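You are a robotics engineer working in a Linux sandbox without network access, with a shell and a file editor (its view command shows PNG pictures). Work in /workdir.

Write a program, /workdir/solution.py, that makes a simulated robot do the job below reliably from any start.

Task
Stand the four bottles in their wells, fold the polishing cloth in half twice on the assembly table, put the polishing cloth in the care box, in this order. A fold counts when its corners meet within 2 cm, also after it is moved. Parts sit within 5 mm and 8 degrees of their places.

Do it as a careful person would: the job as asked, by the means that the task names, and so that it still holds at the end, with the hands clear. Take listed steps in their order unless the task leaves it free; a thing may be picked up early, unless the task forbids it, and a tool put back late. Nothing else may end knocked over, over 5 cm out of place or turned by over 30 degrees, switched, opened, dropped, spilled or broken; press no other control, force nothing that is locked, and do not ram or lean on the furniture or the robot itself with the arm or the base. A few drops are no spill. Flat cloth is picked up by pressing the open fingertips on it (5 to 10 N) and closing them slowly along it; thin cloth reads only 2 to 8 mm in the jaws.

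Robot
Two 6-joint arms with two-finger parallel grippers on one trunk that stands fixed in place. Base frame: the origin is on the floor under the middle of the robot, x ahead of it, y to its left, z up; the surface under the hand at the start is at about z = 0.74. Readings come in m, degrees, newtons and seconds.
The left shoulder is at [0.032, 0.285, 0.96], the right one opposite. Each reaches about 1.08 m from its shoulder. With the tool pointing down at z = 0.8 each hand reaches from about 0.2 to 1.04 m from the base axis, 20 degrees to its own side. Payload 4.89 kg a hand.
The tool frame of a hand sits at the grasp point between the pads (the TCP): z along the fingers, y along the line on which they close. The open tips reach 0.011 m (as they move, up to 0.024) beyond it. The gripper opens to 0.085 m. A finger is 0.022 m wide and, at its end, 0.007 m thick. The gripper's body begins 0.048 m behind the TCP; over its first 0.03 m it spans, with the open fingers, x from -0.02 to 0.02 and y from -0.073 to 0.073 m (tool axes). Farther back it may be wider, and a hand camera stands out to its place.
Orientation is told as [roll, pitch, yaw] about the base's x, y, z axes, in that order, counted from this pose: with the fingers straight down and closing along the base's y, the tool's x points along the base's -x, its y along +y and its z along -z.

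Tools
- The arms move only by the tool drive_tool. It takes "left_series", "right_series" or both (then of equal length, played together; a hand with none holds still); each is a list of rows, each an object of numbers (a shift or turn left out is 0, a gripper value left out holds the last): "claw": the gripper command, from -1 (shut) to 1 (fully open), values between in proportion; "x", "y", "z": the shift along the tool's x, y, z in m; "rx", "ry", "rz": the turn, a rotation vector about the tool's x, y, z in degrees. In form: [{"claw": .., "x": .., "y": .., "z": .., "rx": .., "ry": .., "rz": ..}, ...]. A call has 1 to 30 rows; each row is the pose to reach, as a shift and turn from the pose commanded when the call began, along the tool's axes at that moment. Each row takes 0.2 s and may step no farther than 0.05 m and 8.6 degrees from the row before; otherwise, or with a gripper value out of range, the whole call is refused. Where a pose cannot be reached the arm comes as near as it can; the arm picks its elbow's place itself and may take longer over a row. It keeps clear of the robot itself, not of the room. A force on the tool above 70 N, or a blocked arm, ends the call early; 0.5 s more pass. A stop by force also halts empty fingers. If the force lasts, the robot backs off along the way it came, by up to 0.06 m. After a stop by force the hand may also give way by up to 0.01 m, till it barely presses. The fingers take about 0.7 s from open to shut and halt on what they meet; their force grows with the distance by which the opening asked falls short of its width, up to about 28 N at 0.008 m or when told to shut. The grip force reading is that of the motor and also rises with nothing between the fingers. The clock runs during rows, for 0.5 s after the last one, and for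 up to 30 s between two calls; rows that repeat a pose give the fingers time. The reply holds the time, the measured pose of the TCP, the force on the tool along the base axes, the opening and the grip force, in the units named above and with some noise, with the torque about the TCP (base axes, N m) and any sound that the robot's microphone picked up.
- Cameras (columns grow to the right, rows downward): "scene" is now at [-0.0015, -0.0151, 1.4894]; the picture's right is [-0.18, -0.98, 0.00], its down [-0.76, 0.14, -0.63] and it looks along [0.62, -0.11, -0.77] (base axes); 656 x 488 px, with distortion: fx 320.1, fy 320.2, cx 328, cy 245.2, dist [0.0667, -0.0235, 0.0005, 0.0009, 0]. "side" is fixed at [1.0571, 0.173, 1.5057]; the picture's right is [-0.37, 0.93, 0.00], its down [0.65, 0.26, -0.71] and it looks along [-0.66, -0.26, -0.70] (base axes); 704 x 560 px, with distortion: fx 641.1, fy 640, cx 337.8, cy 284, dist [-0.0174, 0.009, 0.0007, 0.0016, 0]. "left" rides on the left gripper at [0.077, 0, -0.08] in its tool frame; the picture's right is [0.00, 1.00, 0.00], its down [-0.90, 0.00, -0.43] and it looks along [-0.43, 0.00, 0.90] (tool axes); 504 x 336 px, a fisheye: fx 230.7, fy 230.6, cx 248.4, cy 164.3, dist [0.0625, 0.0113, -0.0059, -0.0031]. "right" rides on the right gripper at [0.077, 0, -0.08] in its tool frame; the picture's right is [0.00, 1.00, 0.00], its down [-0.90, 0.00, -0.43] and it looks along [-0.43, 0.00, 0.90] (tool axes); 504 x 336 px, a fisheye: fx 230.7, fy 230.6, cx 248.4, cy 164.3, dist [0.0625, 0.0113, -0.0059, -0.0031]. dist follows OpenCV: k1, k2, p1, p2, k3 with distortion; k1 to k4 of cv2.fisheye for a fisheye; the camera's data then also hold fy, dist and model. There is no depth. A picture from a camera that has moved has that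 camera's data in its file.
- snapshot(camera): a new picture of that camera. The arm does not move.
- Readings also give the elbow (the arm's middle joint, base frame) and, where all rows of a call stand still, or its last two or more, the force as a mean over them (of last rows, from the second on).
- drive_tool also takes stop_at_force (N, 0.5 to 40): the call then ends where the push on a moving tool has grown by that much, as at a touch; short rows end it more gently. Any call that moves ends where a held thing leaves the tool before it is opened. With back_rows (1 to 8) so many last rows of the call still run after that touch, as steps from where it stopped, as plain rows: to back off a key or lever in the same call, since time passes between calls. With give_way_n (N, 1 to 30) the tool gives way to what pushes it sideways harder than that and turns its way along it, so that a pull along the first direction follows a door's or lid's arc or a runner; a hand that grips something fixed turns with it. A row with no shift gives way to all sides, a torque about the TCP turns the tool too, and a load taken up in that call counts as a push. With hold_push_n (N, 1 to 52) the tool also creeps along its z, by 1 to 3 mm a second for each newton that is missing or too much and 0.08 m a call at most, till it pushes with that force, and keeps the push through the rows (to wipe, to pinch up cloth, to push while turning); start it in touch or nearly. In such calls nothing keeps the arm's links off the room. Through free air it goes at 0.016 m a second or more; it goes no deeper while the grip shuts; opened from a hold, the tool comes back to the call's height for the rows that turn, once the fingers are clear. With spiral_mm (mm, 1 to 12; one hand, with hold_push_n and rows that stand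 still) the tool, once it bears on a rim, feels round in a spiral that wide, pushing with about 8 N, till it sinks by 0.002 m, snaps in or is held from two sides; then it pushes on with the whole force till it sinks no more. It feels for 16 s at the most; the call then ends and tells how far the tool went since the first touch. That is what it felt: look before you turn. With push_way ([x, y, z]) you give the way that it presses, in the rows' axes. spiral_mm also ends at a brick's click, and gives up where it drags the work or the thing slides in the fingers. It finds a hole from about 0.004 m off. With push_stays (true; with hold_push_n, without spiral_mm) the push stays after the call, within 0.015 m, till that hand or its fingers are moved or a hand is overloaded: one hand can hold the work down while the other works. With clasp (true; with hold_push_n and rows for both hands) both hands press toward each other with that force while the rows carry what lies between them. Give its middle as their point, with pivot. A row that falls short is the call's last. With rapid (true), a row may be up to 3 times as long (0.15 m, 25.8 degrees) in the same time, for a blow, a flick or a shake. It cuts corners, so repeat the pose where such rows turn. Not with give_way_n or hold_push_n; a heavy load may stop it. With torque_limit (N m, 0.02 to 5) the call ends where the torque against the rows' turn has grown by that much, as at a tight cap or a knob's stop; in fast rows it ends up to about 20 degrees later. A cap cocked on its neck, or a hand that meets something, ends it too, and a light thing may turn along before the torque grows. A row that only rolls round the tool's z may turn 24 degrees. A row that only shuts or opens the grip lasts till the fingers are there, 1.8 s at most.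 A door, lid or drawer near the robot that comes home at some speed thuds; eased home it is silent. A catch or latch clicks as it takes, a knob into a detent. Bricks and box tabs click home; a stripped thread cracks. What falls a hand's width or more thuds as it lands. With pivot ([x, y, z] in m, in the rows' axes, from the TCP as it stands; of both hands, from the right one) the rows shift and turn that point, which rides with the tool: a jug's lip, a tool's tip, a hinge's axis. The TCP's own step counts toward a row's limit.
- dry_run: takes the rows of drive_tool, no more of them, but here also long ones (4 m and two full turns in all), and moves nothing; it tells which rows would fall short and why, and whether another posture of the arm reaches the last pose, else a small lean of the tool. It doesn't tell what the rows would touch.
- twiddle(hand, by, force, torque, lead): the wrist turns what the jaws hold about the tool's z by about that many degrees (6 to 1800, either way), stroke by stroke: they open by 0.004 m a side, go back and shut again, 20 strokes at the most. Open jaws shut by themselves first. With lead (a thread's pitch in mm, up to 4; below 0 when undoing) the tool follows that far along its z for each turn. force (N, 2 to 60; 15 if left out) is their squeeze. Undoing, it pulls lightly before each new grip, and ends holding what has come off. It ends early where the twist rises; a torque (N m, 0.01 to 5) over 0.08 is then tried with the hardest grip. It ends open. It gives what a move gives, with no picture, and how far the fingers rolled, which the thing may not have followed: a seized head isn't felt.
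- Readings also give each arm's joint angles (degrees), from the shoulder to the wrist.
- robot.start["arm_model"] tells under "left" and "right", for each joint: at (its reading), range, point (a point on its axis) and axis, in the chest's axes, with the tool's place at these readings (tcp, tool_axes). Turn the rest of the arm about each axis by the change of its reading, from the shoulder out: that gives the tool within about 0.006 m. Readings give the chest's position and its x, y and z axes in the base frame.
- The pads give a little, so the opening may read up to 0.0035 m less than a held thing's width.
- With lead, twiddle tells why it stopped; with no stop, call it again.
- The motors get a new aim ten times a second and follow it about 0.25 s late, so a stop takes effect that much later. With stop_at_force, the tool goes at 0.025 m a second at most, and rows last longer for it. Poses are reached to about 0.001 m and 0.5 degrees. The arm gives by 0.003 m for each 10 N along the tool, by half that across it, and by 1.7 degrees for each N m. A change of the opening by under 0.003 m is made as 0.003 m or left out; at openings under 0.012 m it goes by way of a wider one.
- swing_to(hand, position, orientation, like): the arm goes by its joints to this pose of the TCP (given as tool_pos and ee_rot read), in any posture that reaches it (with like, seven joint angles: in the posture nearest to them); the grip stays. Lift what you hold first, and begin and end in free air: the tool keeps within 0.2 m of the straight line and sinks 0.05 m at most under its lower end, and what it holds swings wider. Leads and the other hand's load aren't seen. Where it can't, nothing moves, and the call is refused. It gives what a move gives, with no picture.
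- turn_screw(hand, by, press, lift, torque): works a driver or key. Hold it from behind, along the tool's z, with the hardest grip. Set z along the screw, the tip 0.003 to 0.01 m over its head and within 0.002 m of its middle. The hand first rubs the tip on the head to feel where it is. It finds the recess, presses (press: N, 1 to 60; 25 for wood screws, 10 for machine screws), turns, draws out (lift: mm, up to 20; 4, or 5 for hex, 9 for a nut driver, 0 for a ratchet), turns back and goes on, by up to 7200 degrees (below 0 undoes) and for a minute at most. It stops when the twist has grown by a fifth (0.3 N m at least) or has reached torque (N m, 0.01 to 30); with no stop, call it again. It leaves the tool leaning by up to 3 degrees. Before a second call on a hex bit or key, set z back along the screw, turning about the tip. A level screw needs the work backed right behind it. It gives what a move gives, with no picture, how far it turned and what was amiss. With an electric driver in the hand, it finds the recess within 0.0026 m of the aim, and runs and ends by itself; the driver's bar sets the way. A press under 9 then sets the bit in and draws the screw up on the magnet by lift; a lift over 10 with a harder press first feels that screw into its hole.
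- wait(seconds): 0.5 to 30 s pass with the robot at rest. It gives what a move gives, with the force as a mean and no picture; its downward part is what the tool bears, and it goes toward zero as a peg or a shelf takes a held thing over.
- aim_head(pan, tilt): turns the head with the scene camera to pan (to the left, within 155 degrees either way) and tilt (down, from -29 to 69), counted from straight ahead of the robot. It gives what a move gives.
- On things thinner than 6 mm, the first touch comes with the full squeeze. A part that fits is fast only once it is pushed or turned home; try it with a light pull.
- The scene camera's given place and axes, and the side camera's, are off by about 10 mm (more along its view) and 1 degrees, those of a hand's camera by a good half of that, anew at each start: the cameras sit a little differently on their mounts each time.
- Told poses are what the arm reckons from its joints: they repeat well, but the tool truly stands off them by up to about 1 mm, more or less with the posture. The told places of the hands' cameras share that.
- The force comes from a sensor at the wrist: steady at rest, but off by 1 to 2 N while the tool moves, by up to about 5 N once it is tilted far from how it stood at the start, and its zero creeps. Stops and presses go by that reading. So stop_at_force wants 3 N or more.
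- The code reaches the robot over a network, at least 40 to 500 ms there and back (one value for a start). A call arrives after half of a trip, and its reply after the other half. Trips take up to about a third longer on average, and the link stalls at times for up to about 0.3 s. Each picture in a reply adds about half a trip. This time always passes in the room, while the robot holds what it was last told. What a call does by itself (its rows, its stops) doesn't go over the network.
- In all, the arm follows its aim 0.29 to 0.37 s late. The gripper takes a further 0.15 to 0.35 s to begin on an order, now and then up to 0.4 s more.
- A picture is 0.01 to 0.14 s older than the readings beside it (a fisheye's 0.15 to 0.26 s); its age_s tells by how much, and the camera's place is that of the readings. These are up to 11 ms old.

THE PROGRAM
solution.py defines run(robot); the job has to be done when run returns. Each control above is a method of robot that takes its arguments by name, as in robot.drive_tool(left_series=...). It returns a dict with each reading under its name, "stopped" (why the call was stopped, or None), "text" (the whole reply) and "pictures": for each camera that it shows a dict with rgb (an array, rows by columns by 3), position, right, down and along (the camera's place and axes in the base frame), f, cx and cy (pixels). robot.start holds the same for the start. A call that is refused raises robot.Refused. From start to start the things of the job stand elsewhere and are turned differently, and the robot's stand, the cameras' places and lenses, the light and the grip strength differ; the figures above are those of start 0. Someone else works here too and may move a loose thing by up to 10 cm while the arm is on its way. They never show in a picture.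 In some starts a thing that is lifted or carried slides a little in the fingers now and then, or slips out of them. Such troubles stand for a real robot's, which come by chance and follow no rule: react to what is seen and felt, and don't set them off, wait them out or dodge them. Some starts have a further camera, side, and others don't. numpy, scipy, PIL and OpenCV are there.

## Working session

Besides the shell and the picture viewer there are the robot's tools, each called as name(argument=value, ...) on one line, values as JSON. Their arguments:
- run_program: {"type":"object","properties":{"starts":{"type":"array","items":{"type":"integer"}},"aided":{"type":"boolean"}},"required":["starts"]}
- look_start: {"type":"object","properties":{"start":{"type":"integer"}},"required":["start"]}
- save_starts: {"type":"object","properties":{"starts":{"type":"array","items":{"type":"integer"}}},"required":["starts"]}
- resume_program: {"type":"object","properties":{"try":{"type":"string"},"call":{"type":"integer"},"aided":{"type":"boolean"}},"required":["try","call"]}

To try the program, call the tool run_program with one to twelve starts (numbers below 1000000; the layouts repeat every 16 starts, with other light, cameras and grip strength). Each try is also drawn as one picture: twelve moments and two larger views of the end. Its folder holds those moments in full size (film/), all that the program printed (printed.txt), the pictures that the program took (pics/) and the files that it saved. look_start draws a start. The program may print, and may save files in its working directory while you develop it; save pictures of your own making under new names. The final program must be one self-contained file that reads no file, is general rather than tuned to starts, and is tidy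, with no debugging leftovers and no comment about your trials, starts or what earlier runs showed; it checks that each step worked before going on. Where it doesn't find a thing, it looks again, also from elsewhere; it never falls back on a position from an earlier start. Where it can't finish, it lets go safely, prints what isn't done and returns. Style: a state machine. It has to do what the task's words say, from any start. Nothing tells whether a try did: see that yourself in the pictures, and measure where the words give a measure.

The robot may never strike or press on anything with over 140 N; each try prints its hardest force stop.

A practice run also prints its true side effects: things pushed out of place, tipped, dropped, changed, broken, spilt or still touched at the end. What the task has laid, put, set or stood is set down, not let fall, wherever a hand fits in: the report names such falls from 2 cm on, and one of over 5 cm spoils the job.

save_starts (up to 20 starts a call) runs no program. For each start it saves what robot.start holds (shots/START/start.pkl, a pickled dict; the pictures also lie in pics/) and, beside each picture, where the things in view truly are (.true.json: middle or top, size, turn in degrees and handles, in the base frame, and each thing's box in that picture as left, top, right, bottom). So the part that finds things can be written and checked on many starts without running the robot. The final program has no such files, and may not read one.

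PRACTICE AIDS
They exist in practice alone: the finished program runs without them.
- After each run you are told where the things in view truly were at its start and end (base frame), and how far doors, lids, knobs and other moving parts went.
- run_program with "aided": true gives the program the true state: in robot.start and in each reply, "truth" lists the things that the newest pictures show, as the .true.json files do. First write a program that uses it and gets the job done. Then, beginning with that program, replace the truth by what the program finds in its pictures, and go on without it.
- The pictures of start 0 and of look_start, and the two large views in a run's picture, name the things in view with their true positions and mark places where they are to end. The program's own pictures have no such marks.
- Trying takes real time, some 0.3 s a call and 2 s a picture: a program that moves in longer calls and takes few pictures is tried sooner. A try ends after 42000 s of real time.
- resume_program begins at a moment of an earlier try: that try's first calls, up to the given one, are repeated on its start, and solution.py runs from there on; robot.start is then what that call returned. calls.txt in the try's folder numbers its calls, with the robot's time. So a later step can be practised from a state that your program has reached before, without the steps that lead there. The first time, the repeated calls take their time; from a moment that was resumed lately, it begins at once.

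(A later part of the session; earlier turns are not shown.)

resume_program(try="015_start0", call=92, aided=true)

```text
start 0: the program ran to its end; ended at 180 s after 24 calls; force stops 0; side effects: none; picture: runs/016_start0/film.png
truly, at the start (base frame, m): sealer bottle middle [0.554, -0.173, 0.806], turned 78.0 degrees; cleaner bottle middle [0.687, -0.127, 0.814], turned -17.0 degrees; polish bottle middle [0.613, -0.171, 0.799], turned -77.0 degrees; filler bottle middle [0.471, -0.179, 0.793], turned 16.0 degrees; polishing cloth middle [0.538, 0.115, 0.765], its own corners [[0.608, 0.18, 0.744], [0.549, 0.093, 0.742], [0.456, 0.205, 0.744], [0.628, 0.05, 0.751]], 20% lying open; assembly table top [0.76, -0.14, 0.74], turned -90.0 degrees; care box top [0.534, -0.335, 0.756], turned -90.0 degrees; care box middle [0.57, -0.335, 0.774], turned -90.0 degrees; care kit board middle [0.57, -0.28, 0.746], turned -90.0 degrees
truly, at the end (base frame, m): sealer bottle middle [0.687, -0.253, 0.81], turned 118.0 degrees; cleaner bottle middle [0.687, -0.312, 0.818], turned -6.0 degrees; polish bottle middle [0.687, -0.371, 0.803], turned -87.0 degrees; filler bottle middle [0.687, -0.421, 0.797], turned 26.0 degrees; polishing cloth middle [0.521, 0.107, 0.746], its own corners [[0.451, -0.056, 0.743], [0.454, 0.265, 0.743], [0.442, 0.258, 0.747], [0.431, -0.051, 0.751]], 53% lying open; assembly table top [0.76, -0.14, 0.74], turned -90.0 degrees; care box top [0.534, -0.335, 0.756], turned -90.0 degrees; care kit board middle [0.57, -0.28, 0.746], turned -90.0 degrees; care box middle [0.57, -0.335, 0.774], turned -90.0 degrees; blue tile middle [0.475, 0.23, 0.444], turned -177.0 degrees; blue tile middle [0.475, 0.15, 0.444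], turned -93.0 degrees
  flat    (448 -60 3) (443 263 3) (756 272 3) (756 -44 3) open 0.99 top 0.748
  pinch  l(750 229 26)w3.2 r(750 2 26)w4.4 (458 -56 3) (454 265 3) (755 274 17) (761 -30 17) open 0.95 top 0.766
  apex   l(613 218 140)w2.9 r(616 -6 140)w4.4 (454 -56 3) (455 265 3) (623 262 130) (618 -41 129) open 0.59 top 0.876
  lowers [array([457., 266.]), array([455., -56.])]
  down   l(556 216 122)w2.9 r(554 -12 123)w4.4 (454 -56 3) (455 265 3) (566 258 108) (547 -45 113) open 0.51 top 0.859
  down   l(523 214 68)w2.9 r(521 -14 69)w4.4 (454 -56 3) (454 265 3) (522 258 57) (511 -47 64) open 0.48 top 0.808
  down   l(505 213 36)w2.9 r(503 -15 37)w4.4 (452 -56 3) (454 265 3) (492 257 38) (506 -48 22) open 0.48 top 0.778
  rel    l(502 213 41)w17.7 r(500 -16 41)w18.4 (453 -56 3) (454 265 3) (481 258 41) (498 -52 29) open 0.48 top 0.781
  rel    l(466 213 66)w17.7 r(464 -16 66)w18.4 (451 -56 3) (454 265 3) (442 258 7) (431 -51 11) open 0.53 top 0.764
  rel    l(467 212 146)w17.7 r(465 -16 147)w18.4 (451 -56 3) (454 265 3) (442 258 7) (431 -51 11) open 0.53 top 0.764
```

```bash
cd /workdir && ls -la . src dev runs | head -120 && wc -l src/*.py
```

```text
.:
total 140
drwxr-xr-x  9 agent agent   4096 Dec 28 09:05 .
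drwxr-xr-x 22 root  root    4096 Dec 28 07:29 ..
drwxr-xr-x  2 agent agent   4096 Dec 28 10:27 dev
drwxr-xr-x  2 agent agent   4096 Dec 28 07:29 pics
drwxr-xr-x 30 agent agent   4096 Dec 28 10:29 runs
drwxr-xr-x 18 agent agent   4096 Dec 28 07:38 shots
-rw-r--r--  1 agent agent 105340 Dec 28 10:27 solution.py
drwxr-xr-x  2 agent agent   4096 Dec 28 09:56 src
drwxr-xr-x  3 agent agent   4096 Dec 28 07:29 start0
drwxr-xr-x  2 agent agent   4096 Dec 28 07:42 view

dev:
total 248
drwxr-xr-x 2 agent agent   4096 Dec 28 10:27 .
drwxr-xr-x 9 agent agent   4096 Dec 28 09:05 ..
-rw-r--r-- 1 agent agent   5045 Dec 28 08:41 base.py
-rwxr-xr-x 1 agent agent    300 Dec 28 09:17 build.sh
-rw-r--r-- 1 agent agent   1997 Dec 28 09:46 data.py
-rw-r--r-- 1 agent agent   1868 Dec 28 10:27 e1.py
-rw-r--r-- 1 agent agent    797 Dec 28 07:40 exp1.py
-rw-r--r-- 1 agent agent   1200 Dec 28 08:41 exp10.py
-rw-r--r-- 1 agent agent   2080 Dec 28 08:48 exp11.py
-rw-r--r-- 1 agent agent   1258 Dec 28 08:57 exp12.py
-rw-r--r-- 1 agent agent    612 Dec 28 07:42 exp2.py
-rw-r--r-- 1 agent agent   1448 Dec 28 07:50 exp3.py
-rw-r--r-- 1 agent agent    871 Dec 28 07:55 exp4.py
-rw-r--r-- 1 agent agent   1354 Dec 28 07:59 exp5.py
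-rw-r--r-- 1 agent agent   1821 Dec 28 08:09 exp6.py
-rw-r--r-- 1 agent agent   1132 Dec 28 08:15 exp7.py
-rw-r--r-- 1 agent agent   1075 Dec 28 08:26 exp8.py
-rw-r--r-- 1 agent agent   1261 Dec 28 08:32 exp9.py
-rw-r--r-- 1 agent agent   4075 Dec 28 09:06 fingerba.py
-rw-r--r-- 1 agent agent    977 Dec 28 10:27 harness.py
-rw-r--r-- 1 agent agent   4304 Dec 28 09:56 hooks.py
-rw-r--r-- 1 agent agent    772 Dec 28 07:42 mont.py
-rw-r--r-- 1 agent agent     93 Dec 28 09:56 nobottles.py
-rw-r--r-- 1 agent agent    209 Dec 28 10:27 p.py
-rw-r--r-- 1 agent agent 102154 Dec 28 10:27 sol_015.py
-rw-r--r-- 1 agent agent    132 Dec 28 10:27 st0.py
-rw-r--r-- 1 agent agent    848 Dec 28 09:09 t_bottles.py
-rw-r--r-- 1 agent agent    382 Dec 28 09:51 t_cloth0.py
-rw-r--r-- 1 agent agent    566 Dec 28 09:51 t_cloth1.py
-rw-r--r-- 1 agent agent    876 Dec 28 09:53 t_cloth2.py
-rw-r--r-- 1 agent agent    636 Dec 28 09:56 t_cloth3.py
-rw-r--r-- 1 agent agent    935 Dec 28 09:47 t_held.py
-rw-r--r-- 1 agent agent   1237 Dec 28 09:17 t_plan.py
-rw-r--r-- 1 agent agent   1525 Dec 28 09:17 t_room.py
-rw-r--r-- 1 agent agent    716 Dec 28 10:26 vw.py
-rw-r--r-- 1 agent agent   2567 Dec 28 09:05 wellba.py

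runs:
total 120
drwxr-xr-x 30 agent agent 4096 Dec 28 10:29 .
drwxr-xr-x  9 agent agent 4096 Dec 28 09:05 ..
drwxr-xr-x  4 agent agent 4096 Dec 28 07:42 002_start0
drwxr-xr-x  4 agent agent 4096 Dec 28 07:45 003_start0
drwxr-xr-x  4 agent agent 4096 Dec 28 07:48 003_start2
drwxr-xr-x  4 agent agent 4096 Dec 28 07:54 004_start0
drwxr-xr-x  4 agent agent 4096 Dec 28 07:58 005_start0
drwxr-xr-x  4 agent agent 4096 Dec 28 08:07 006_start0
drwxr-xr-x  4 agent agent 4096 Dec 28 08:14 007_start0
drwxr-xr-x  4 agent agent 4096 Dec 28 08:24 008_start0
drwxr-xr-x  4 agent agent 4096 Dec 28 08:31 009_start0
drwxr-xr-x  4 agent agent 4096 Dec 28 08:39 010_start0
drwxr-xr-x  4 agent agent 4096 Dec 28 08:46 011_start0
drwxr-xr-x  4 agent agent 4096 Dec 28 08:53 012_start0
drwxr-xr-x  4 agent agent 4096 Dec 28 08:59 013_start17
drwxr-xr-x  4 agent agent 4096 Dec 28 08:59 013_start19
drwxr-xr-x  4 agent agent 4096 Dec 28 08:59 013_start20
drwxr-xr-x  4 agent agent 4096 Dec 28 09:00 013_start21
drwxr-xr-x  4 agent agent 4096 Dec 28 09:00 013_start22
drwxr-xr-x  4 agent agent 4096 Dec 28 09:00 013_start23
drwxr-xr-x  4 agent agent 4096 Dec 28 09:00 013_start26
drwxr-xr-x  4 agent agent 4096 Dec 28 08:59 013_start27
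drwxr-xr-x  4 agent agent 4096 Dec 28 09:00 013_start28
drwxr-xr-x  4 agent agent 4096 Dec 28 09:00 013_start29
drwxr-xr-x  4 agent agent 4096 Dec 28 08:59 013_start30
drwxr-xr-x  4 agent agent 4096 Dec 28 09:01 013_start31
drwxr-xr-x  4 agent agent 4096 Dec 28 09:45 014_start0
drwxr-xr-x  4 agent agent 4096 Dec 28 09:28 014_start1
drwxr-xr-x  4 agent agent 4096 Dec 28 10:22 015_start0
drwxr-xr-x  4 agent agent 4096 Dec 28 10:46 016_start0

src:
total 128
drwxr-xr-x 2 agent agent  4096 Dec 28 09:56 .
drwxr-xr-x 9 agent agent  4096 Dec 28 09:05 ..
-rw-r--r-- 1 agent agent  5549 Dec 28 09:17 10_geometry.py
-rw-r--r-- 1 agent agent  5906 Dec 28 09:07 20_gripper.py
-rw-r--r-- 1 agent agent  3821 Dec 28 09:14 30_shot.py
-rw-r--r-- 1 agent agent 18507 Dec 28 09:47 40_bottles.py
-rw-r--r-- 1 agent agent  9465 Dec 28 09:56 50_box.py
-rw-r--r-- 1 agent agent  5391 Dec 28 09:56 55_cloth.py
-rw-r--r-- 1 agent agent  7808 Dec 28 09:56 60_motion.py
-rw-r--r-- 1 agent agent  9269 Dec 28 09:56 70_plan.py
-rw-r--r-- 1 agent agent  4356 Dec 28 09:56 75_clothplan.py
-rw-r--r-- 1 agent agent 14894 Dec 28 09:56 80_job.py
-rw-r--r-- 1 agent agent 12004 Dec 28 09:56 85_clothjob.py
-rw-r--r-- 1 agent agent   858 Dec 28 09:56 99_run.py
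  156 src/10_geometry.py
  117 src/20_gripper.py
   71 src/30_shot.py
  353 src/40_bottles.py
  186 src/50_box.py
  101 src/55_cloth.py
  164 src/60_motion.py
  177 src/70_plan.py
   85 src/75_clothplan.py
  279 src/80_job.py
  225 src/85_clothjob.py
   29 src/99_run.py
 1943 total
```

```bash
cd /workdir && cat src/75_clothplan.py src/85_clothjob.py src/99_run.py
```

```text
# ---------------------------------------------------------------- planning with the cloth

AHEAD, LEFTWARD = heading(0), heading(90)
SIDES = {LEFT: LEFTWARD, RIGHT: -LEFTWARD}
TIP_OPENING = 0.046
# The hands' way as they draw the hanging cloth out: ahead of its later middle, and up.
LAYING = [(-0.235, 1.05), (-0.18, 0.975), (-0.07, 0.875), (0.06, 0.79), (0.115, 0.772)]
# The cloth's depth and width after no, one and two folds.
SHAPES = [(0.314, 0.318), (0.158, 0.32), (0.165, 0.158)]


class Pinch:
    """How an edge of so many layers is pinched, and where it is let go when it has been laid over."""

    def __init__(self, width, lean, inset, thickness, beyond, height):
        self.width, self.lean, self.inset, self.thickness = width, lean, inset, thickness
        self.beyond, self.height = beyond, height


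PINCHES = [Pinch(width=0.036, lean=6, inset=0.047, thickness=(0.0015, 0.009), beyond=0.033, height=0.040),
           Pinch(width=0.048, lean=8, inset=0.075, thickness=(0.005, 0.016), beyond=0.036, height=0.048),
           Pinch(width=0.048, lean=13, inset=0.065, thickness=(0.011, 0.028), beyond=0.031, height=0.043)]


def folds_of(corners):
    """The number of folds that fits an oblong of this size; None if none does."""
    for folds, shape in enumerate(SHAPES):
        if corners is not None and np.abs(sides_of(corners) - 2 * list(shape)).max() < 0.024:
            return folds
    return None


def down_frame(camera):
    """The fingers straight down, with the camera on this side."""
    x = unit(camera * [1, 1, 0])
    return np.column_stack([x, np.cross(x, UP), -UP])


def edge_pose(point, out, camera, pinch):
    """The pose that sets one fingertip on the table just outside an edge, and the other on the cloth."""
    along = np.cross(UP, out)
    cos, sin, reach = *heading(pinch.lean)[:2], tip_reach(pinch.width)
    position = at(point + out * (0.005 - pinch.width / 2 * cos + reach * sin),
                  TABLE + reach * cos + (pinch.width / 2 + 0.007) * sin - 0.004)
    return position, turn(along, pinch.lean) @ down_frame(along * np.sign(along @ camera))


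def tip_pose(room, arm, tip, outward):
    """The pose in which the arm pinches a tip and can then turn it outward; None if there is none."""
    spot = tip.point - 0.018 * tip.out
    floor = room.support(spot + finger_points(TIP_OPENING)[:, [1]] * np.cross(UP, tip.out))
    position = at(spot, np.nan_to_num(floor, nan=TABLE).max() + tip_reach(TIP_OPENING) - 0.001)
    for swing in (0, 10, -10, 20, -20, 30, -30):
        frame = down_frame(turn(UP, swing) @ tip.out)
        twist = arm.roll(position, frame) - arm.roll(position, down_frame(outward))
        if arm.reaches(position, frame) and arm.reaches(position + 0.1 * UP, frame, 0.004) and abs(twist) < 150 \
                and clearance(room, arm, (position + 0.006 * UP, frame), TIP_OPENING, cloth=False) > 0.002:
            return position, frame
    return None


def choose_tips(room, outline):
    """A tip for each hand: the two that are most likely to be the ends of one edge of the cloth."""
    tips, best = outline.tips()[:7], (2.2, None)
    for a in tips:
        for b in tips:
            span = np.linalg.norm(a.point - b.point)
            side = unit(a.point - b.point)
            merit = min(a.sharpness, 1.05) + min(b.sharpness, 1.05) + 3 * span + 0.1 * side[1] + 0.02 * (a.point + b.point)[0]
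            if 0.15 < span < CLOTH + 0.012 and side[1] > -0.1 and merit > best[0]:
                poses = {LEFT: tip_pose(room, LEFT, a, LEFTWARD), RIGHT: tip_pose(room, RIGHT, b, -LEFTWARD)}
                if None not in poses.values() and np.linalg.norm(poses[LEFT][0] - poses[RIGHT][0]) > 0.15:
                    best = merit, {LEFT: a, RIGHT: b}
    return best[1]


def folding_place(room):
    """The middle of a bare part of the table where the open cloth lies well within both arms' reach."""
    points = room.grid.points(TABLE)
    bare = room.table & (room.clutter == 0) & (room.board.off_board(points) > 0.012) & (room.box.outside(points) > 0.06)
    roomy = ndimage.minimum_filter(bare, int((CLOTH + 0.07) / room.grid.cell), mode="constant")
    if not roomy.any():
        raise Trouble("no room on the table to spread the cloth")
    spots = points[roomy]
    return spots[np.argmin(np.linalg.norm(spots - [0.6, 0.04, TABLE], axis=1))] * [1, 1, 0]
class ClothStates(BottleStates):

    def find_cloth(self):
        """Look over the whole table for the cloth."""
        rig, room = self.rig, self.room
        for looks in FIRST_LOOKS:
            self.glide(looks, OPEN)
            shots = [rig.shot(arm) for arm in looks]
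            room.map_table(shots)
            room.map_cloth(shots)
            if room.cloth_middle() is not None:
                self.cloth_at = room.cloth_middle()
                return self.inspect_cloth
        raise Trouble("the cloth is not seen")

    def look_at_cloth(self):
        """Both hands look down on the cloth, each from its own side."""
        rig, room = self.rig, self.room
        for _ in range(3):
            self.glide({arm: within_reach(arm, at(self.cloth_at + 0.1 * side, 0.99), down_frame(side))
                        for arm, side in SIDES.items()}, OPEN)
            outline = Outline([rig.shot(arm) for arm in SIDES], TABLE + 0.004, self.cloth_at, 0.36, room.others(None))
            aimed, self.cloth_at = self.cloth_at, outline.middle
            if np.linalg.norm(outline.middle - aimed) < 0.04:
                break
        return outline

    def inspect_cloth(self):
        """Judge from the cloth's outline what is to be done with it next."""
        room = self.room
        self.outline = self.look_at_cloth()
        self.corners = self.outline.oblong(AHEAD)
        folds = folds_of(self.corners)
        on_table = (room.support(self.outline.ring) == TABLE).mean() > 0.97
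        if on_table and folds in (0, self.folds) and self.fold_is_true(folds):
            self.folds = folds
            return (self.first_fold, self.second_fold, self.check_box)[folds]
        self.folds, self.lower = 0, []
        return self.spread_cloth

    def fold_is_true(self, folds):
        """Whether, by the outline, the corners just laid over meet those that were seen beneath them."""
        lower, self.lower, errors = self.lower, [], [0.0]
        for corner, toward in lower:
            offsets = self.corners - corner
            near = np.argmin(np.linalg.norm(offsets, axis=1))
            spine = max((offsets[near - 1], offsets[(near + 1) % 4]), key=lambda offset: offset @ toward)
            errors.append(np.linalg.norm(offsets[near]))
            errors.append(2 * (spine @ toward - SHAPES[folds][folds - 1]) if folds else 0.0)
        self.errors = errors
        return max(errors) < 0.03

    def pinch(self, poses, newtons):
        """Press the open fingertips down at these poses and close them. Gives what each hand then holds."""
        rig = self.rig
        idle = {arm: rig.force(arm)[2] for arm in poses}
        rig.go({arm: [(position + 0.016 * UP, frame)] for arm, (position, frame) in poses.items()})
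        rig.move({arm: [pose] for arm, pose in poses.items()}, step=0.008)
        for _ in range(4):
            excess = {arm: rig.force(arm)[2] - idle[arm] - newtons for arm in poses}
            if max(map(abs, excess.values())) < 2.5:
                break
            rig.move({arm: [rig.shifted(arm, np.clip(excess[arm] / 2500, -0.002, 0.008) * UP)] for arm in poses})
        self.pinching = list(poses)
        rig.grip({arm: 0.0 for arm in poses}, lift=0.0012)
        return {arm: rig.width(arm) for arm in poses}

    def carry(self, ways, **options):
        """Move hands that hold the cloth, and check that they still do."""
        self.rig.go(ways, **options)
        if min(self.rig.width(arm) for arm in ways) < 0.0012:
            raise Trouble("the cloth has left the fingers")

    def release(self, opening, rise=0.0):
        rig, arms = self.rig, self.pinching
        rig.grip({arm: opening for arm in arms}, lift=rise)
        self.pinching = []
        rig.go({arm: [rig.shifted(arm, 0.09 * UP)] for arm in arms})

    def pinch_tips(self, tips, outward):
        """Look at each tip from close by, then pinch it. False if the cloth no longer lies as it did."""
        rig, room = self.rig, self.room
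        poses = {arm: tip_pose(room, arm, tip, outward[arm]) for arm, tip in tips.items()}
        self.glide({arm: (position + 0.075 * UP, frame) for arm, (position, frame) in poses.items()}, TIP_OPENING)
        for arm, tip in tips.items():
            floor = poses[arm][0][2] - tip_reach(TIP_OPENING)
            near = [t for t in Outline([rig.shot(arm)], floor + 0.007, tip.point, 0.15, room.others(None)).tips()
                    if np.linalg.norm(t.point - tip.point) < 0.025 and angle(t.out, tip.out) < 40]
            poses[arm] = tip_pose(room, arm, near[0], outward[arm]) if near else None
            if poses[arm] is None:
                return False
        if min(self.pinch(poses, 4.0).values()) < 0.0012:
            raise Trouble("a tip of the cloth was missed")
        return True

    def spread_cloth(self):
        """Take two neighbouring corners, let the cloth hang from them, and draw it out flat on the table."""
        rig = self.rig
        tips = choose_tips(self.room, self.outline)
        if tips is None:
            return self.drag_cloth
        if not self.pinch_tips(tips, SIDES):
            return self.inspect_cloth
        place = folding_place(self.room)
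        span = np.linalg.norm(rig.told[LEFT][0] - rig.told[RIGHT][0])
        start, rise = (rig.told[LEFT][0] + rig.told[RIGHT][0]) / 2, 0.1 * UP
        hang, swing = at(place - 0.24 * AHEAD, 1.09), wrap(90 - bearing(rig.told[LEFT][0] - rig.told[RIGHT][0]))
        ways = {}
        for arm, side in SIDES.items():
            position, frame = rig.told[arm]
            twist = wrap(bearing(side) - bearing(frame[:, 0]))
            ways[arm] = [(position + rise, frame)] + [
                (start + rise + (hang - start - rise) * [s, s, math.sqrt(s)] + turn(UP, s * swing) @ (position - start) * 0.98,
                 turn(UP, s * twist) @ frame) for s in (0.25, 0.5, 0.75, 1.0)]
        self.carry(ways)
        taut = rig.move({arm: [(hang + (CLOTH / 2 - 0.005) * side, down_frame(side))] for arm, side in SIDES.items()},
                        step=0.005, stop_at_force=3)
        span = np.linalg.norm(rig.told[LEFT][0] - rig.told[RIGHT][0])
        self.span = span, taut
        self.carry({arm: [(at(place + x * AHEAD + span / 2 * side, z), down_frame(side)) for x, z in LAYING]
                    for arm, side in SIDES.items()})
        self.release(0.04, rise=0.004)
        self.cloth_at = place
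        return self.inspect_cloth

    def drag_cloth(self):
        raise Trouble("drag")

    def pinch_edge(self, ends, out):
        """Pinch the edge that faces out, each arm near the corner given to it, with its camera toward that corner.

        Gives each arm's distance from its corner, or None if the cloth no longer lies as it did."""
        rig, pinch = self.rig, PINCHES[self.folds]
        self.glide({arm: (position + 0.045 * UP, frame) for arm, (corner, side) in ends.items()
                    for position, frame in [edge_pose(corner - pinch.inset * side, out, side, pinch)]}, pinch.width)
        poses = {}
        for arm, (corner, side) in ends.items():
            outline = Outline([rig.shot(arm)], TABLE + 0.004 + 0.003 * self.folds, corner, 0.15)
            corner, blunt = outline.corner(corner, unit(out + side), 0.018)
            point = outline.edge(corner - pinch.inset * side, out) if blunt < 0.012 else None
            if point is None:
                return False
            poses[arm] = edge_pose(point, out, side, pinch)
        for width in self.pinch(poses, 7.0).values():
            if not pinch.thickness[0] < width < pinch.thickness[1]:
                raise Trouble("the fingers have not all the layers of the cloth's edge")
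        return True

    def fold(self, hands, toward, aside):
        """Lay the edge that faces toward over the one opposite.

        Each hand has the corner that it carries, the corner that this is to meet, and the side that they are on."""
        rig, pinch = self.rig, PINCHES[self.folds]
        if not self.pinch_edge({arm: (upper, side) for arm, (upper, _, side) in hands.items()}, toward):
            return self.inspect_cloth
        starts = {arm: rig.told[arm][0] for arm in hands}

        def arc(arm, lower, marks):
            side = hands[arm][2]
            end = lower + pinch.beyond * toward - pinch.inset * side + aside
            return [(at(starts[arm] + share * (end - starts[arm]), TABLE + z), down_frame(side)) for share, z in marks]

        self.carry({arm: arc(arm, hands[arm][1], [(0.06, 0.06), (0.25, 0.113), (0.5, 0.13)]) for arm in hands}, pause=2)
        lowers = {}
        for arm, (_, lower, side) in hands.items():
            outline = Outline([rig.shot(arm)], TABLE + 0.004 + 0.003 * self.folds, lower, 0.13)
            lowers[arm] = outline.corner(lower, unit(side - toward), 0.045)[0]
            if lowers[arm] is None:
                raise Trouble("the lower corner of the cloth is not seen")
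        self.carry({arm: arc(arm, lowers[arm], [(0.75, 0.108), (0.93, 0.06), (1.0, pinch.height)]) for arm in hands})
        self.release(pinch.width + 0.023)
        self.folds += 1
        self.lower = [(lower, toward) for lower in lowers.values()]
        self.cloth_at = self.cloth_at - CLOTH / 4 * toward
        return self.inspect_cloth

    def first_fold(self):
        """Both hands bring the far edge onto the near one.

        The upper layer is set a little to the right, as it will be the inner one of the second fold."""
        near_right, far_right, far_left, near_left = self.corners
        left = unit(far_left + near_left - far_right - near_right)
        return self.fold({LEFT: (far_left, near_left, left), RIGHT: (far_right, near_right, -left)},
                         np.cross(left, UP), -0.007 * left)

    def second_fold(self):
        """The left hand brings the left edge onto the right one."""
        near_right, _, _, near_left = self.corners
        left = unit(near_left - near_right)
        self.glide({RIGHT: PARK[RIGHT]})
        return self.fold({LEFT: (near_left, near_right, np.cross(UP, left))}, left, np.zeros(3))

    def check_box(self):
        """Before the cloth is taken up, see that the box and the bottles are where they were."""
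        self.glide({LEFT: PARK[LEFT]})
        return self.stow_cloth if self.bottles_stand(self.look(RIGHT, self.room.box.point(-0.1, 0, 0), 1.1)) else self.survey

    def stow_cloth(self):
        """Pinch the folded cloth's near edge, let it hang, and lay it down on the floor of the box."""
        rig, box, pinch = self.rig, self.room.box, PINCHES[2]
        near_right, _, _, near_left = self.corners
        right = unit(near_right - near_left)
        ahead = np.cross(UP, right)
        if not self.pinch_edge({RIGHT: (near_right, right)}, -ahead):
            return self.inspect_cloth
        start = rig.told[RIGHT][0]
        self.carry({RIGHT: [(at(start + x * ahead, TABLE + z), down_frame(right))
                            for x, z in ((0.02, 0.09), (0.07, 0.16), (0.07, 0.3))]})
        frame, aside = down_frame(-box.axes[:, 1]), (pinch.inset - CLOTH / 4) * box.axes[:, 1]
        path = [(box.floor + x * box.axes[:, 0] + aside + z * UP, frame) for x, z in (
            (0.056, 0.285), (0.056, 0.164), (0.041, 0.124), (-0.004, 0.079), (-0.044, 0.054), (-0.049, pinch.height))]
        self.carry({RIGHT: path[:2]})
        self.carry({RIGHT: path[2:]}, step=0.025)
        self.release(0.07)
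        self.cloth_at = box.floor * [1, 1, 0]
        return self.check_result

    def check_result(self):
        """See that the cloth lies folded within the box, and the bottles still stand in their wells."""
        room = self.room
        shot = self.look(RIGHT, room.box.point(-0.12, 0, 0), 1.08)
        outline = Outline([shot], BOX_FLOOR + 0.015, self.cloth_at, 0.3, room.others(None))
        self.corners = outline.oblong(room.box.axes[:, 0])
        self.stowed = room.box.outside(outline.ring).max() < 0 and folds_of(self.corners) == 2
        return self.finish
class Job(ClothStates):
    def finish(self):
        self.glide(PARK)
        return None

    def recover(self):
        rig = self.rig
        if self.pinching:
            return None
        if self.held is not None and rig.width(RIGHT) > 0.02:
            rig.move({RIGHT: [rig.shifted(RIGHT, 0.03 * UP)]})
            return self.set_bottle_down
        self.held = None
        rig.move({RIGHT: [(at(rig.told[RIGHT][0], max(0.95, rig.told[RIGHT][0][2])), rig.told[RIGHT][1])]})
        return self.survey


def run(robot):
    job = Job(robot)
    state, troubles = job.calibrate, 0
    for _ in range(60):
        try:
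            state = state()
        except Trouble as trouble:
            print("trouble:", trouble)
            troubles += 1
            state = job.recover if troubles < 3 else None
        if state is None:
            break
```

```bash
cd /workdir && cat dev/e1.py dev/p.py dev/harness.py dev/hooks.py dev/st0.py dev/build.sh dev/nobottles.py
```

```text
def fold(self, hands, toward, aside):
    rig, pinch = self.rig, PINCHES[self.folds]; P = PAR[self.folds]
    assert self.pinch_edge({arm: (upper, side) for arm, (upper, _, side) in hands.items()}, toward)
    cl(self, 'pinch')
    starts = {arm: rig.told[arm][0] for arm in hands}
    def arc(arm, lower, marks):
        side = hands[arm][2]
        end = lower + P['beyond'] * toward - pinch.inset * side + aside
        return [tilted(at(starts[arm] + share * (end - starts[arm]), TABLE + z), toward, side, lean) for share, z, lean in marks]
    rig.go({arm: arc(arm, hands[arm][1], P['up']) for arm in hands}, pause=1); cl(self, 'apex')
    lowers = {}
    for arm, (_, lower, side) in hands.items():
        lowers[arm] = Outline([rig.shot(arm)], TABLE + 0.004 + 0.003 * self.folds, lower, 0.13).corner(lower, unit(side - toward), 0.045)[0]
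    print('  lowers', [(c[:2] * 1000).round() for c in lowers.values()])
    for marks in P['down']:
        rig.go({arm: arc(arm, lowers[arm], marks) for arm in hands}); cl(self, 'down')
    for arm in hands: rig.picture(arm)
    for opening, a, up in P['release']:
        goals = {arm: (*rig.shifted(arm, -a * toward + up * UP), opening) for arm in hands}
        if rig.move({arm: [g] for arm, g in goals.items()}): rig.move({arm: [g] for arm, g in goals.items()})
        cl(self, 'rel')
    self.pinching = []; self.folds += 1
    self.cloth_at = self.cloth_at - CLOTH / 4 * toward
Job.fold = fold
for _n in ('pinch', 'carry', 'release', 'inspect_cloth', 'first_fold', 'second_fold'): setattr(Job, _n, getattr(Job, _n).__wrapped__)
Rig.play = _play
UPARC = [(0.06, 0.036, 0), (0.25, 0.092, 0), (0.5, 0.116, 0)]
def run(robot):
    job = setup(robot); job.inspect_cloth(); cl(job, 'flat'); job.first_fold()
    if len(PAR) > 1:
        job.fold_is_true = lambda f: True
        job.inspect_cloth(); job.second_fold()
PAR = [dict(beyond=0.031, up=UPARC, down=[[(0.78, 0.100, 25)], [(0.86, 0.077, 35), (0.93, 0.05, 42)], [(1.0, 0.02, 45)]],
            release=[(0.018, 0.003, 0.004), (None, 0.035, 0.025), (None, 0.0, 0.08)])]


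# ======== quick harness for resumed cloth states (aided)
def setup(robot, folds=0):
    job = Job(robot); rig, room = job.rig, job.room
    rig.rest(); rig.told = {arm: rig.pose(arm) for arm in (LEFT, RIGHT)}
    job.cloth_at = at(_truth(rig, 'polishing cloth')['centre'], 0)
    job.glide({arm: within_reach(arm, at(job.cloth_at + 0.1 * side, 0.99), down_frame(side)) for arm, side in SIDES.items()}, OPEN)
    for arm in SIDES:
        p = rig.picture(arm); rig.fix[arm] = calibrate_mount(p); rig.tint[arm] = TINT[arm.name]
    room.box = room.board = Box(BOX, 0.0); room.table[:] = True; job.folds = folds
    return job
def cl(job, tag): print('  %-6s' % tag, ' '.join('%s(%.0f %.0f %.0f)w%.1f' % (a.name[0], *((job.rig.pose(a)[0] - [0, 0, .74]) * 1000), job.rig.width(a) * 1000) for a in job.pinching), _cloth(job.rig)[6:])
def tilted(tip, toward, side, lean):
    frame = turn(np.cross(UP, toward), lean) @ down_frame(side)
    return tip - 0.024 * frame[:, 2], frame


# ======== dev hooks
import pickle, time, traceback
np.set_printoptions(precision=4, suppress=True, linewidth=250)
_N = [0]; _CALLS = [0]
def _truth(rig, name):
    for t in rig.reply.get('truth', []) or []:
        if t['name'].startswith(name): return t
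class _Spy:
    def __init__(s, r): s.r = r; s.start = r.start; s.Refused = r.Refused
    def __getattr__(s, n):
        f = getattr(s.r, n)
        def g(**k):
            _CALLS[0] += 1; return f(**k)
        return g
_init = Rig.__init__
Rig.__init__ = lambda self, robot: _init(self, _Spy(robot))
def _picture(self, arm):
    r = self.robot.snapshot(camera=arm.name); p = r['pictures'][arm.name]; _N[0] += 1
    if r.get('truth') is not None: self.reply['truth'] = r['truth']
    pickle.dump((p, r.get('truth'), {k: v for k, v in self.reply.items() if k not in ('pictures', 'arm_model')}, {a.name: f for a, f in self.fix.items()}, {a.name: f for a, f in self.tint.items()}), open('p%03d_%s.pkl' % (_N[0], arm.name), 'wb'))
    return p
Rig.picture = _picture
def _hands(rig, arms): return ' '.join('| %s %s F%s w%.4f' % (a.name[0], rig.pose(a)[0], rig.force(a), rig.width(a)) for a in arms)
_play = Rig.play
_VERB = [False]
def _dplay(self, steps, **o):
    s = _play(self, steps, **o)
    if s or o or _VERB[0]: print('      play', o, _hands(self, steps), (s or '')[:70])
    return s
Rig.play = _dplay
def _cloth(rig):
    t = _truth(rig, 'polishing cloth')
    if not t: return ''
    c = np.array(t['own_corners'])
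    return 'CLOTH %s open %.2f top %.3f' % (' '.join('(%.0f %.0f %.0f)' % tuple((p - [0, 0, 0.74]) * 1000) for p in c), t['lies_open'], t['top_z'])
_T0 = time.time()
def _wrap(cls, name, state):
    f = getattr(cls, name)
    @functools.wraps(f)
    def g(self, *a, **k):
        if state: print('[%5.0f real, t %5.1f, call %d, pic %d] %s %s' % (time.time() - _T0, self.rig.reply['time_s'], _CALLS[0], _N[0], name, self.kind.name if self.kind and 'bottle' in name else ''), flush=True)
        _VERB[0] = name == 'pinch'
        try: r = f(self, *a, **k)
        finally:
            _VERB[0] = False
            if name in ('pinch', 'carry', 'release'): print('    %s call %d pic %d' % (name, _CALLS[0], _N[0]), _hands(self.rig, self.pinching), _cloth(self.rig))
        if name == 'survey':
            print('   box', self.room.box.origin, '%.1f' % self.room.box.yaw, *['| %s %s t%.0f m%.2f' % (n, b.middle, b.tilt, b.match) for n, b in self.room.bottles.items()])
        if name == 'choose_bottle' and r.__name__ == 'take_bottle': print('   ', self.kind.name, 'slant', self.grasp.slant, 'merit %.3f w %.3f' % (self.grasp.merit, self.grasp.width), self.grasp.pose[0], to_rpy(self.grasp.pose[1]).round())
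        if name == 'check_hold':
            t = _truth(self.rig, self.kind.name + ' bottle'); b = from_tool(self.held, self.rig.pose(RIGHT)); fd = self.found
            print('    hold pic %d' % _N[0], 'found-planned', ((fd.foot - self.grasp.held.foot) * 1000).round(1), '%.1f deg m%.2f' % (angle(fd.axis, self.grasp.held.axis), fd.match), 'ADOPTED' if fd is self.held else '', 'w %.4f' % self.rig.width(RIGHT), ('err', ((b.middle - t['centre']) * 1000).round(1), t['tilt'], round(b.tilt, 1)) if t else '')
        if name == 'lower_into_well' and hasattr(self, 'felt'): print('    felt', self.felt); del self.felt
        if name == 'check_well': print('     m%.2f' % self.room.bottles[self.kind.name].match)
        if name in ('inspect_cloth', 'check_result'):
            print('    seen', None if self.corners is None else (' '.join('(%.0f %.0f)' % tuple(p[:2] * 1000) for p in self.corners), (sides_of(self.corners) * 1000).round()), 'area %.4f' % self.outline.area, 'errors', (np.array(getattr(self, 'errors', [])) * 1000).round(), 'stowed', self.stowed, _cloth(self.rig))
        if name == 'spread_cloth': print('    span', getattr(self, 'span', None))
        if name == 'fold': print('    lower', [(c[:2] * 1000).round() for c, _ in self.lower])
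        return r
    setattr(cls, name, g)
_HELP = ['check_hold', 'lower_into_well', 'pinch', 'carry', 'release', 'fold', 'look_at_cloth']
for _n in {n for c in Job.__mro__ if c not in (object, Handling) for n, v in vars(c).items() if callable(v) and not n.startswith('_') and v.__code__.co_argcount == 1} | set(_HELP):
    _wrap(Job, _n, _n not in _HELP)
TINT={'left': [0.06561098992824554, -0.16331490874290466], 'right': [0.09298286586999893, -0.19735872745513916]}
BOX=(0.686,-0.335)
#!/bin/bash
# usage: build.sh [extra files appended]
cd /workdir; for f in src/*.py; do cat $f; echo; echo; done | python3 -c "import sys; sys.stdout.write(sys.stdin.read().rstrip()+'\n')" > solution.py
for f in "$@"; do cat $f >> solution.py; done
python3 -B -c "import solution"; wc -l solution.py
Job.choose_bottle = lambda self: self.find_cloth
Job.bottles_stand = lambda self, shot: True
```

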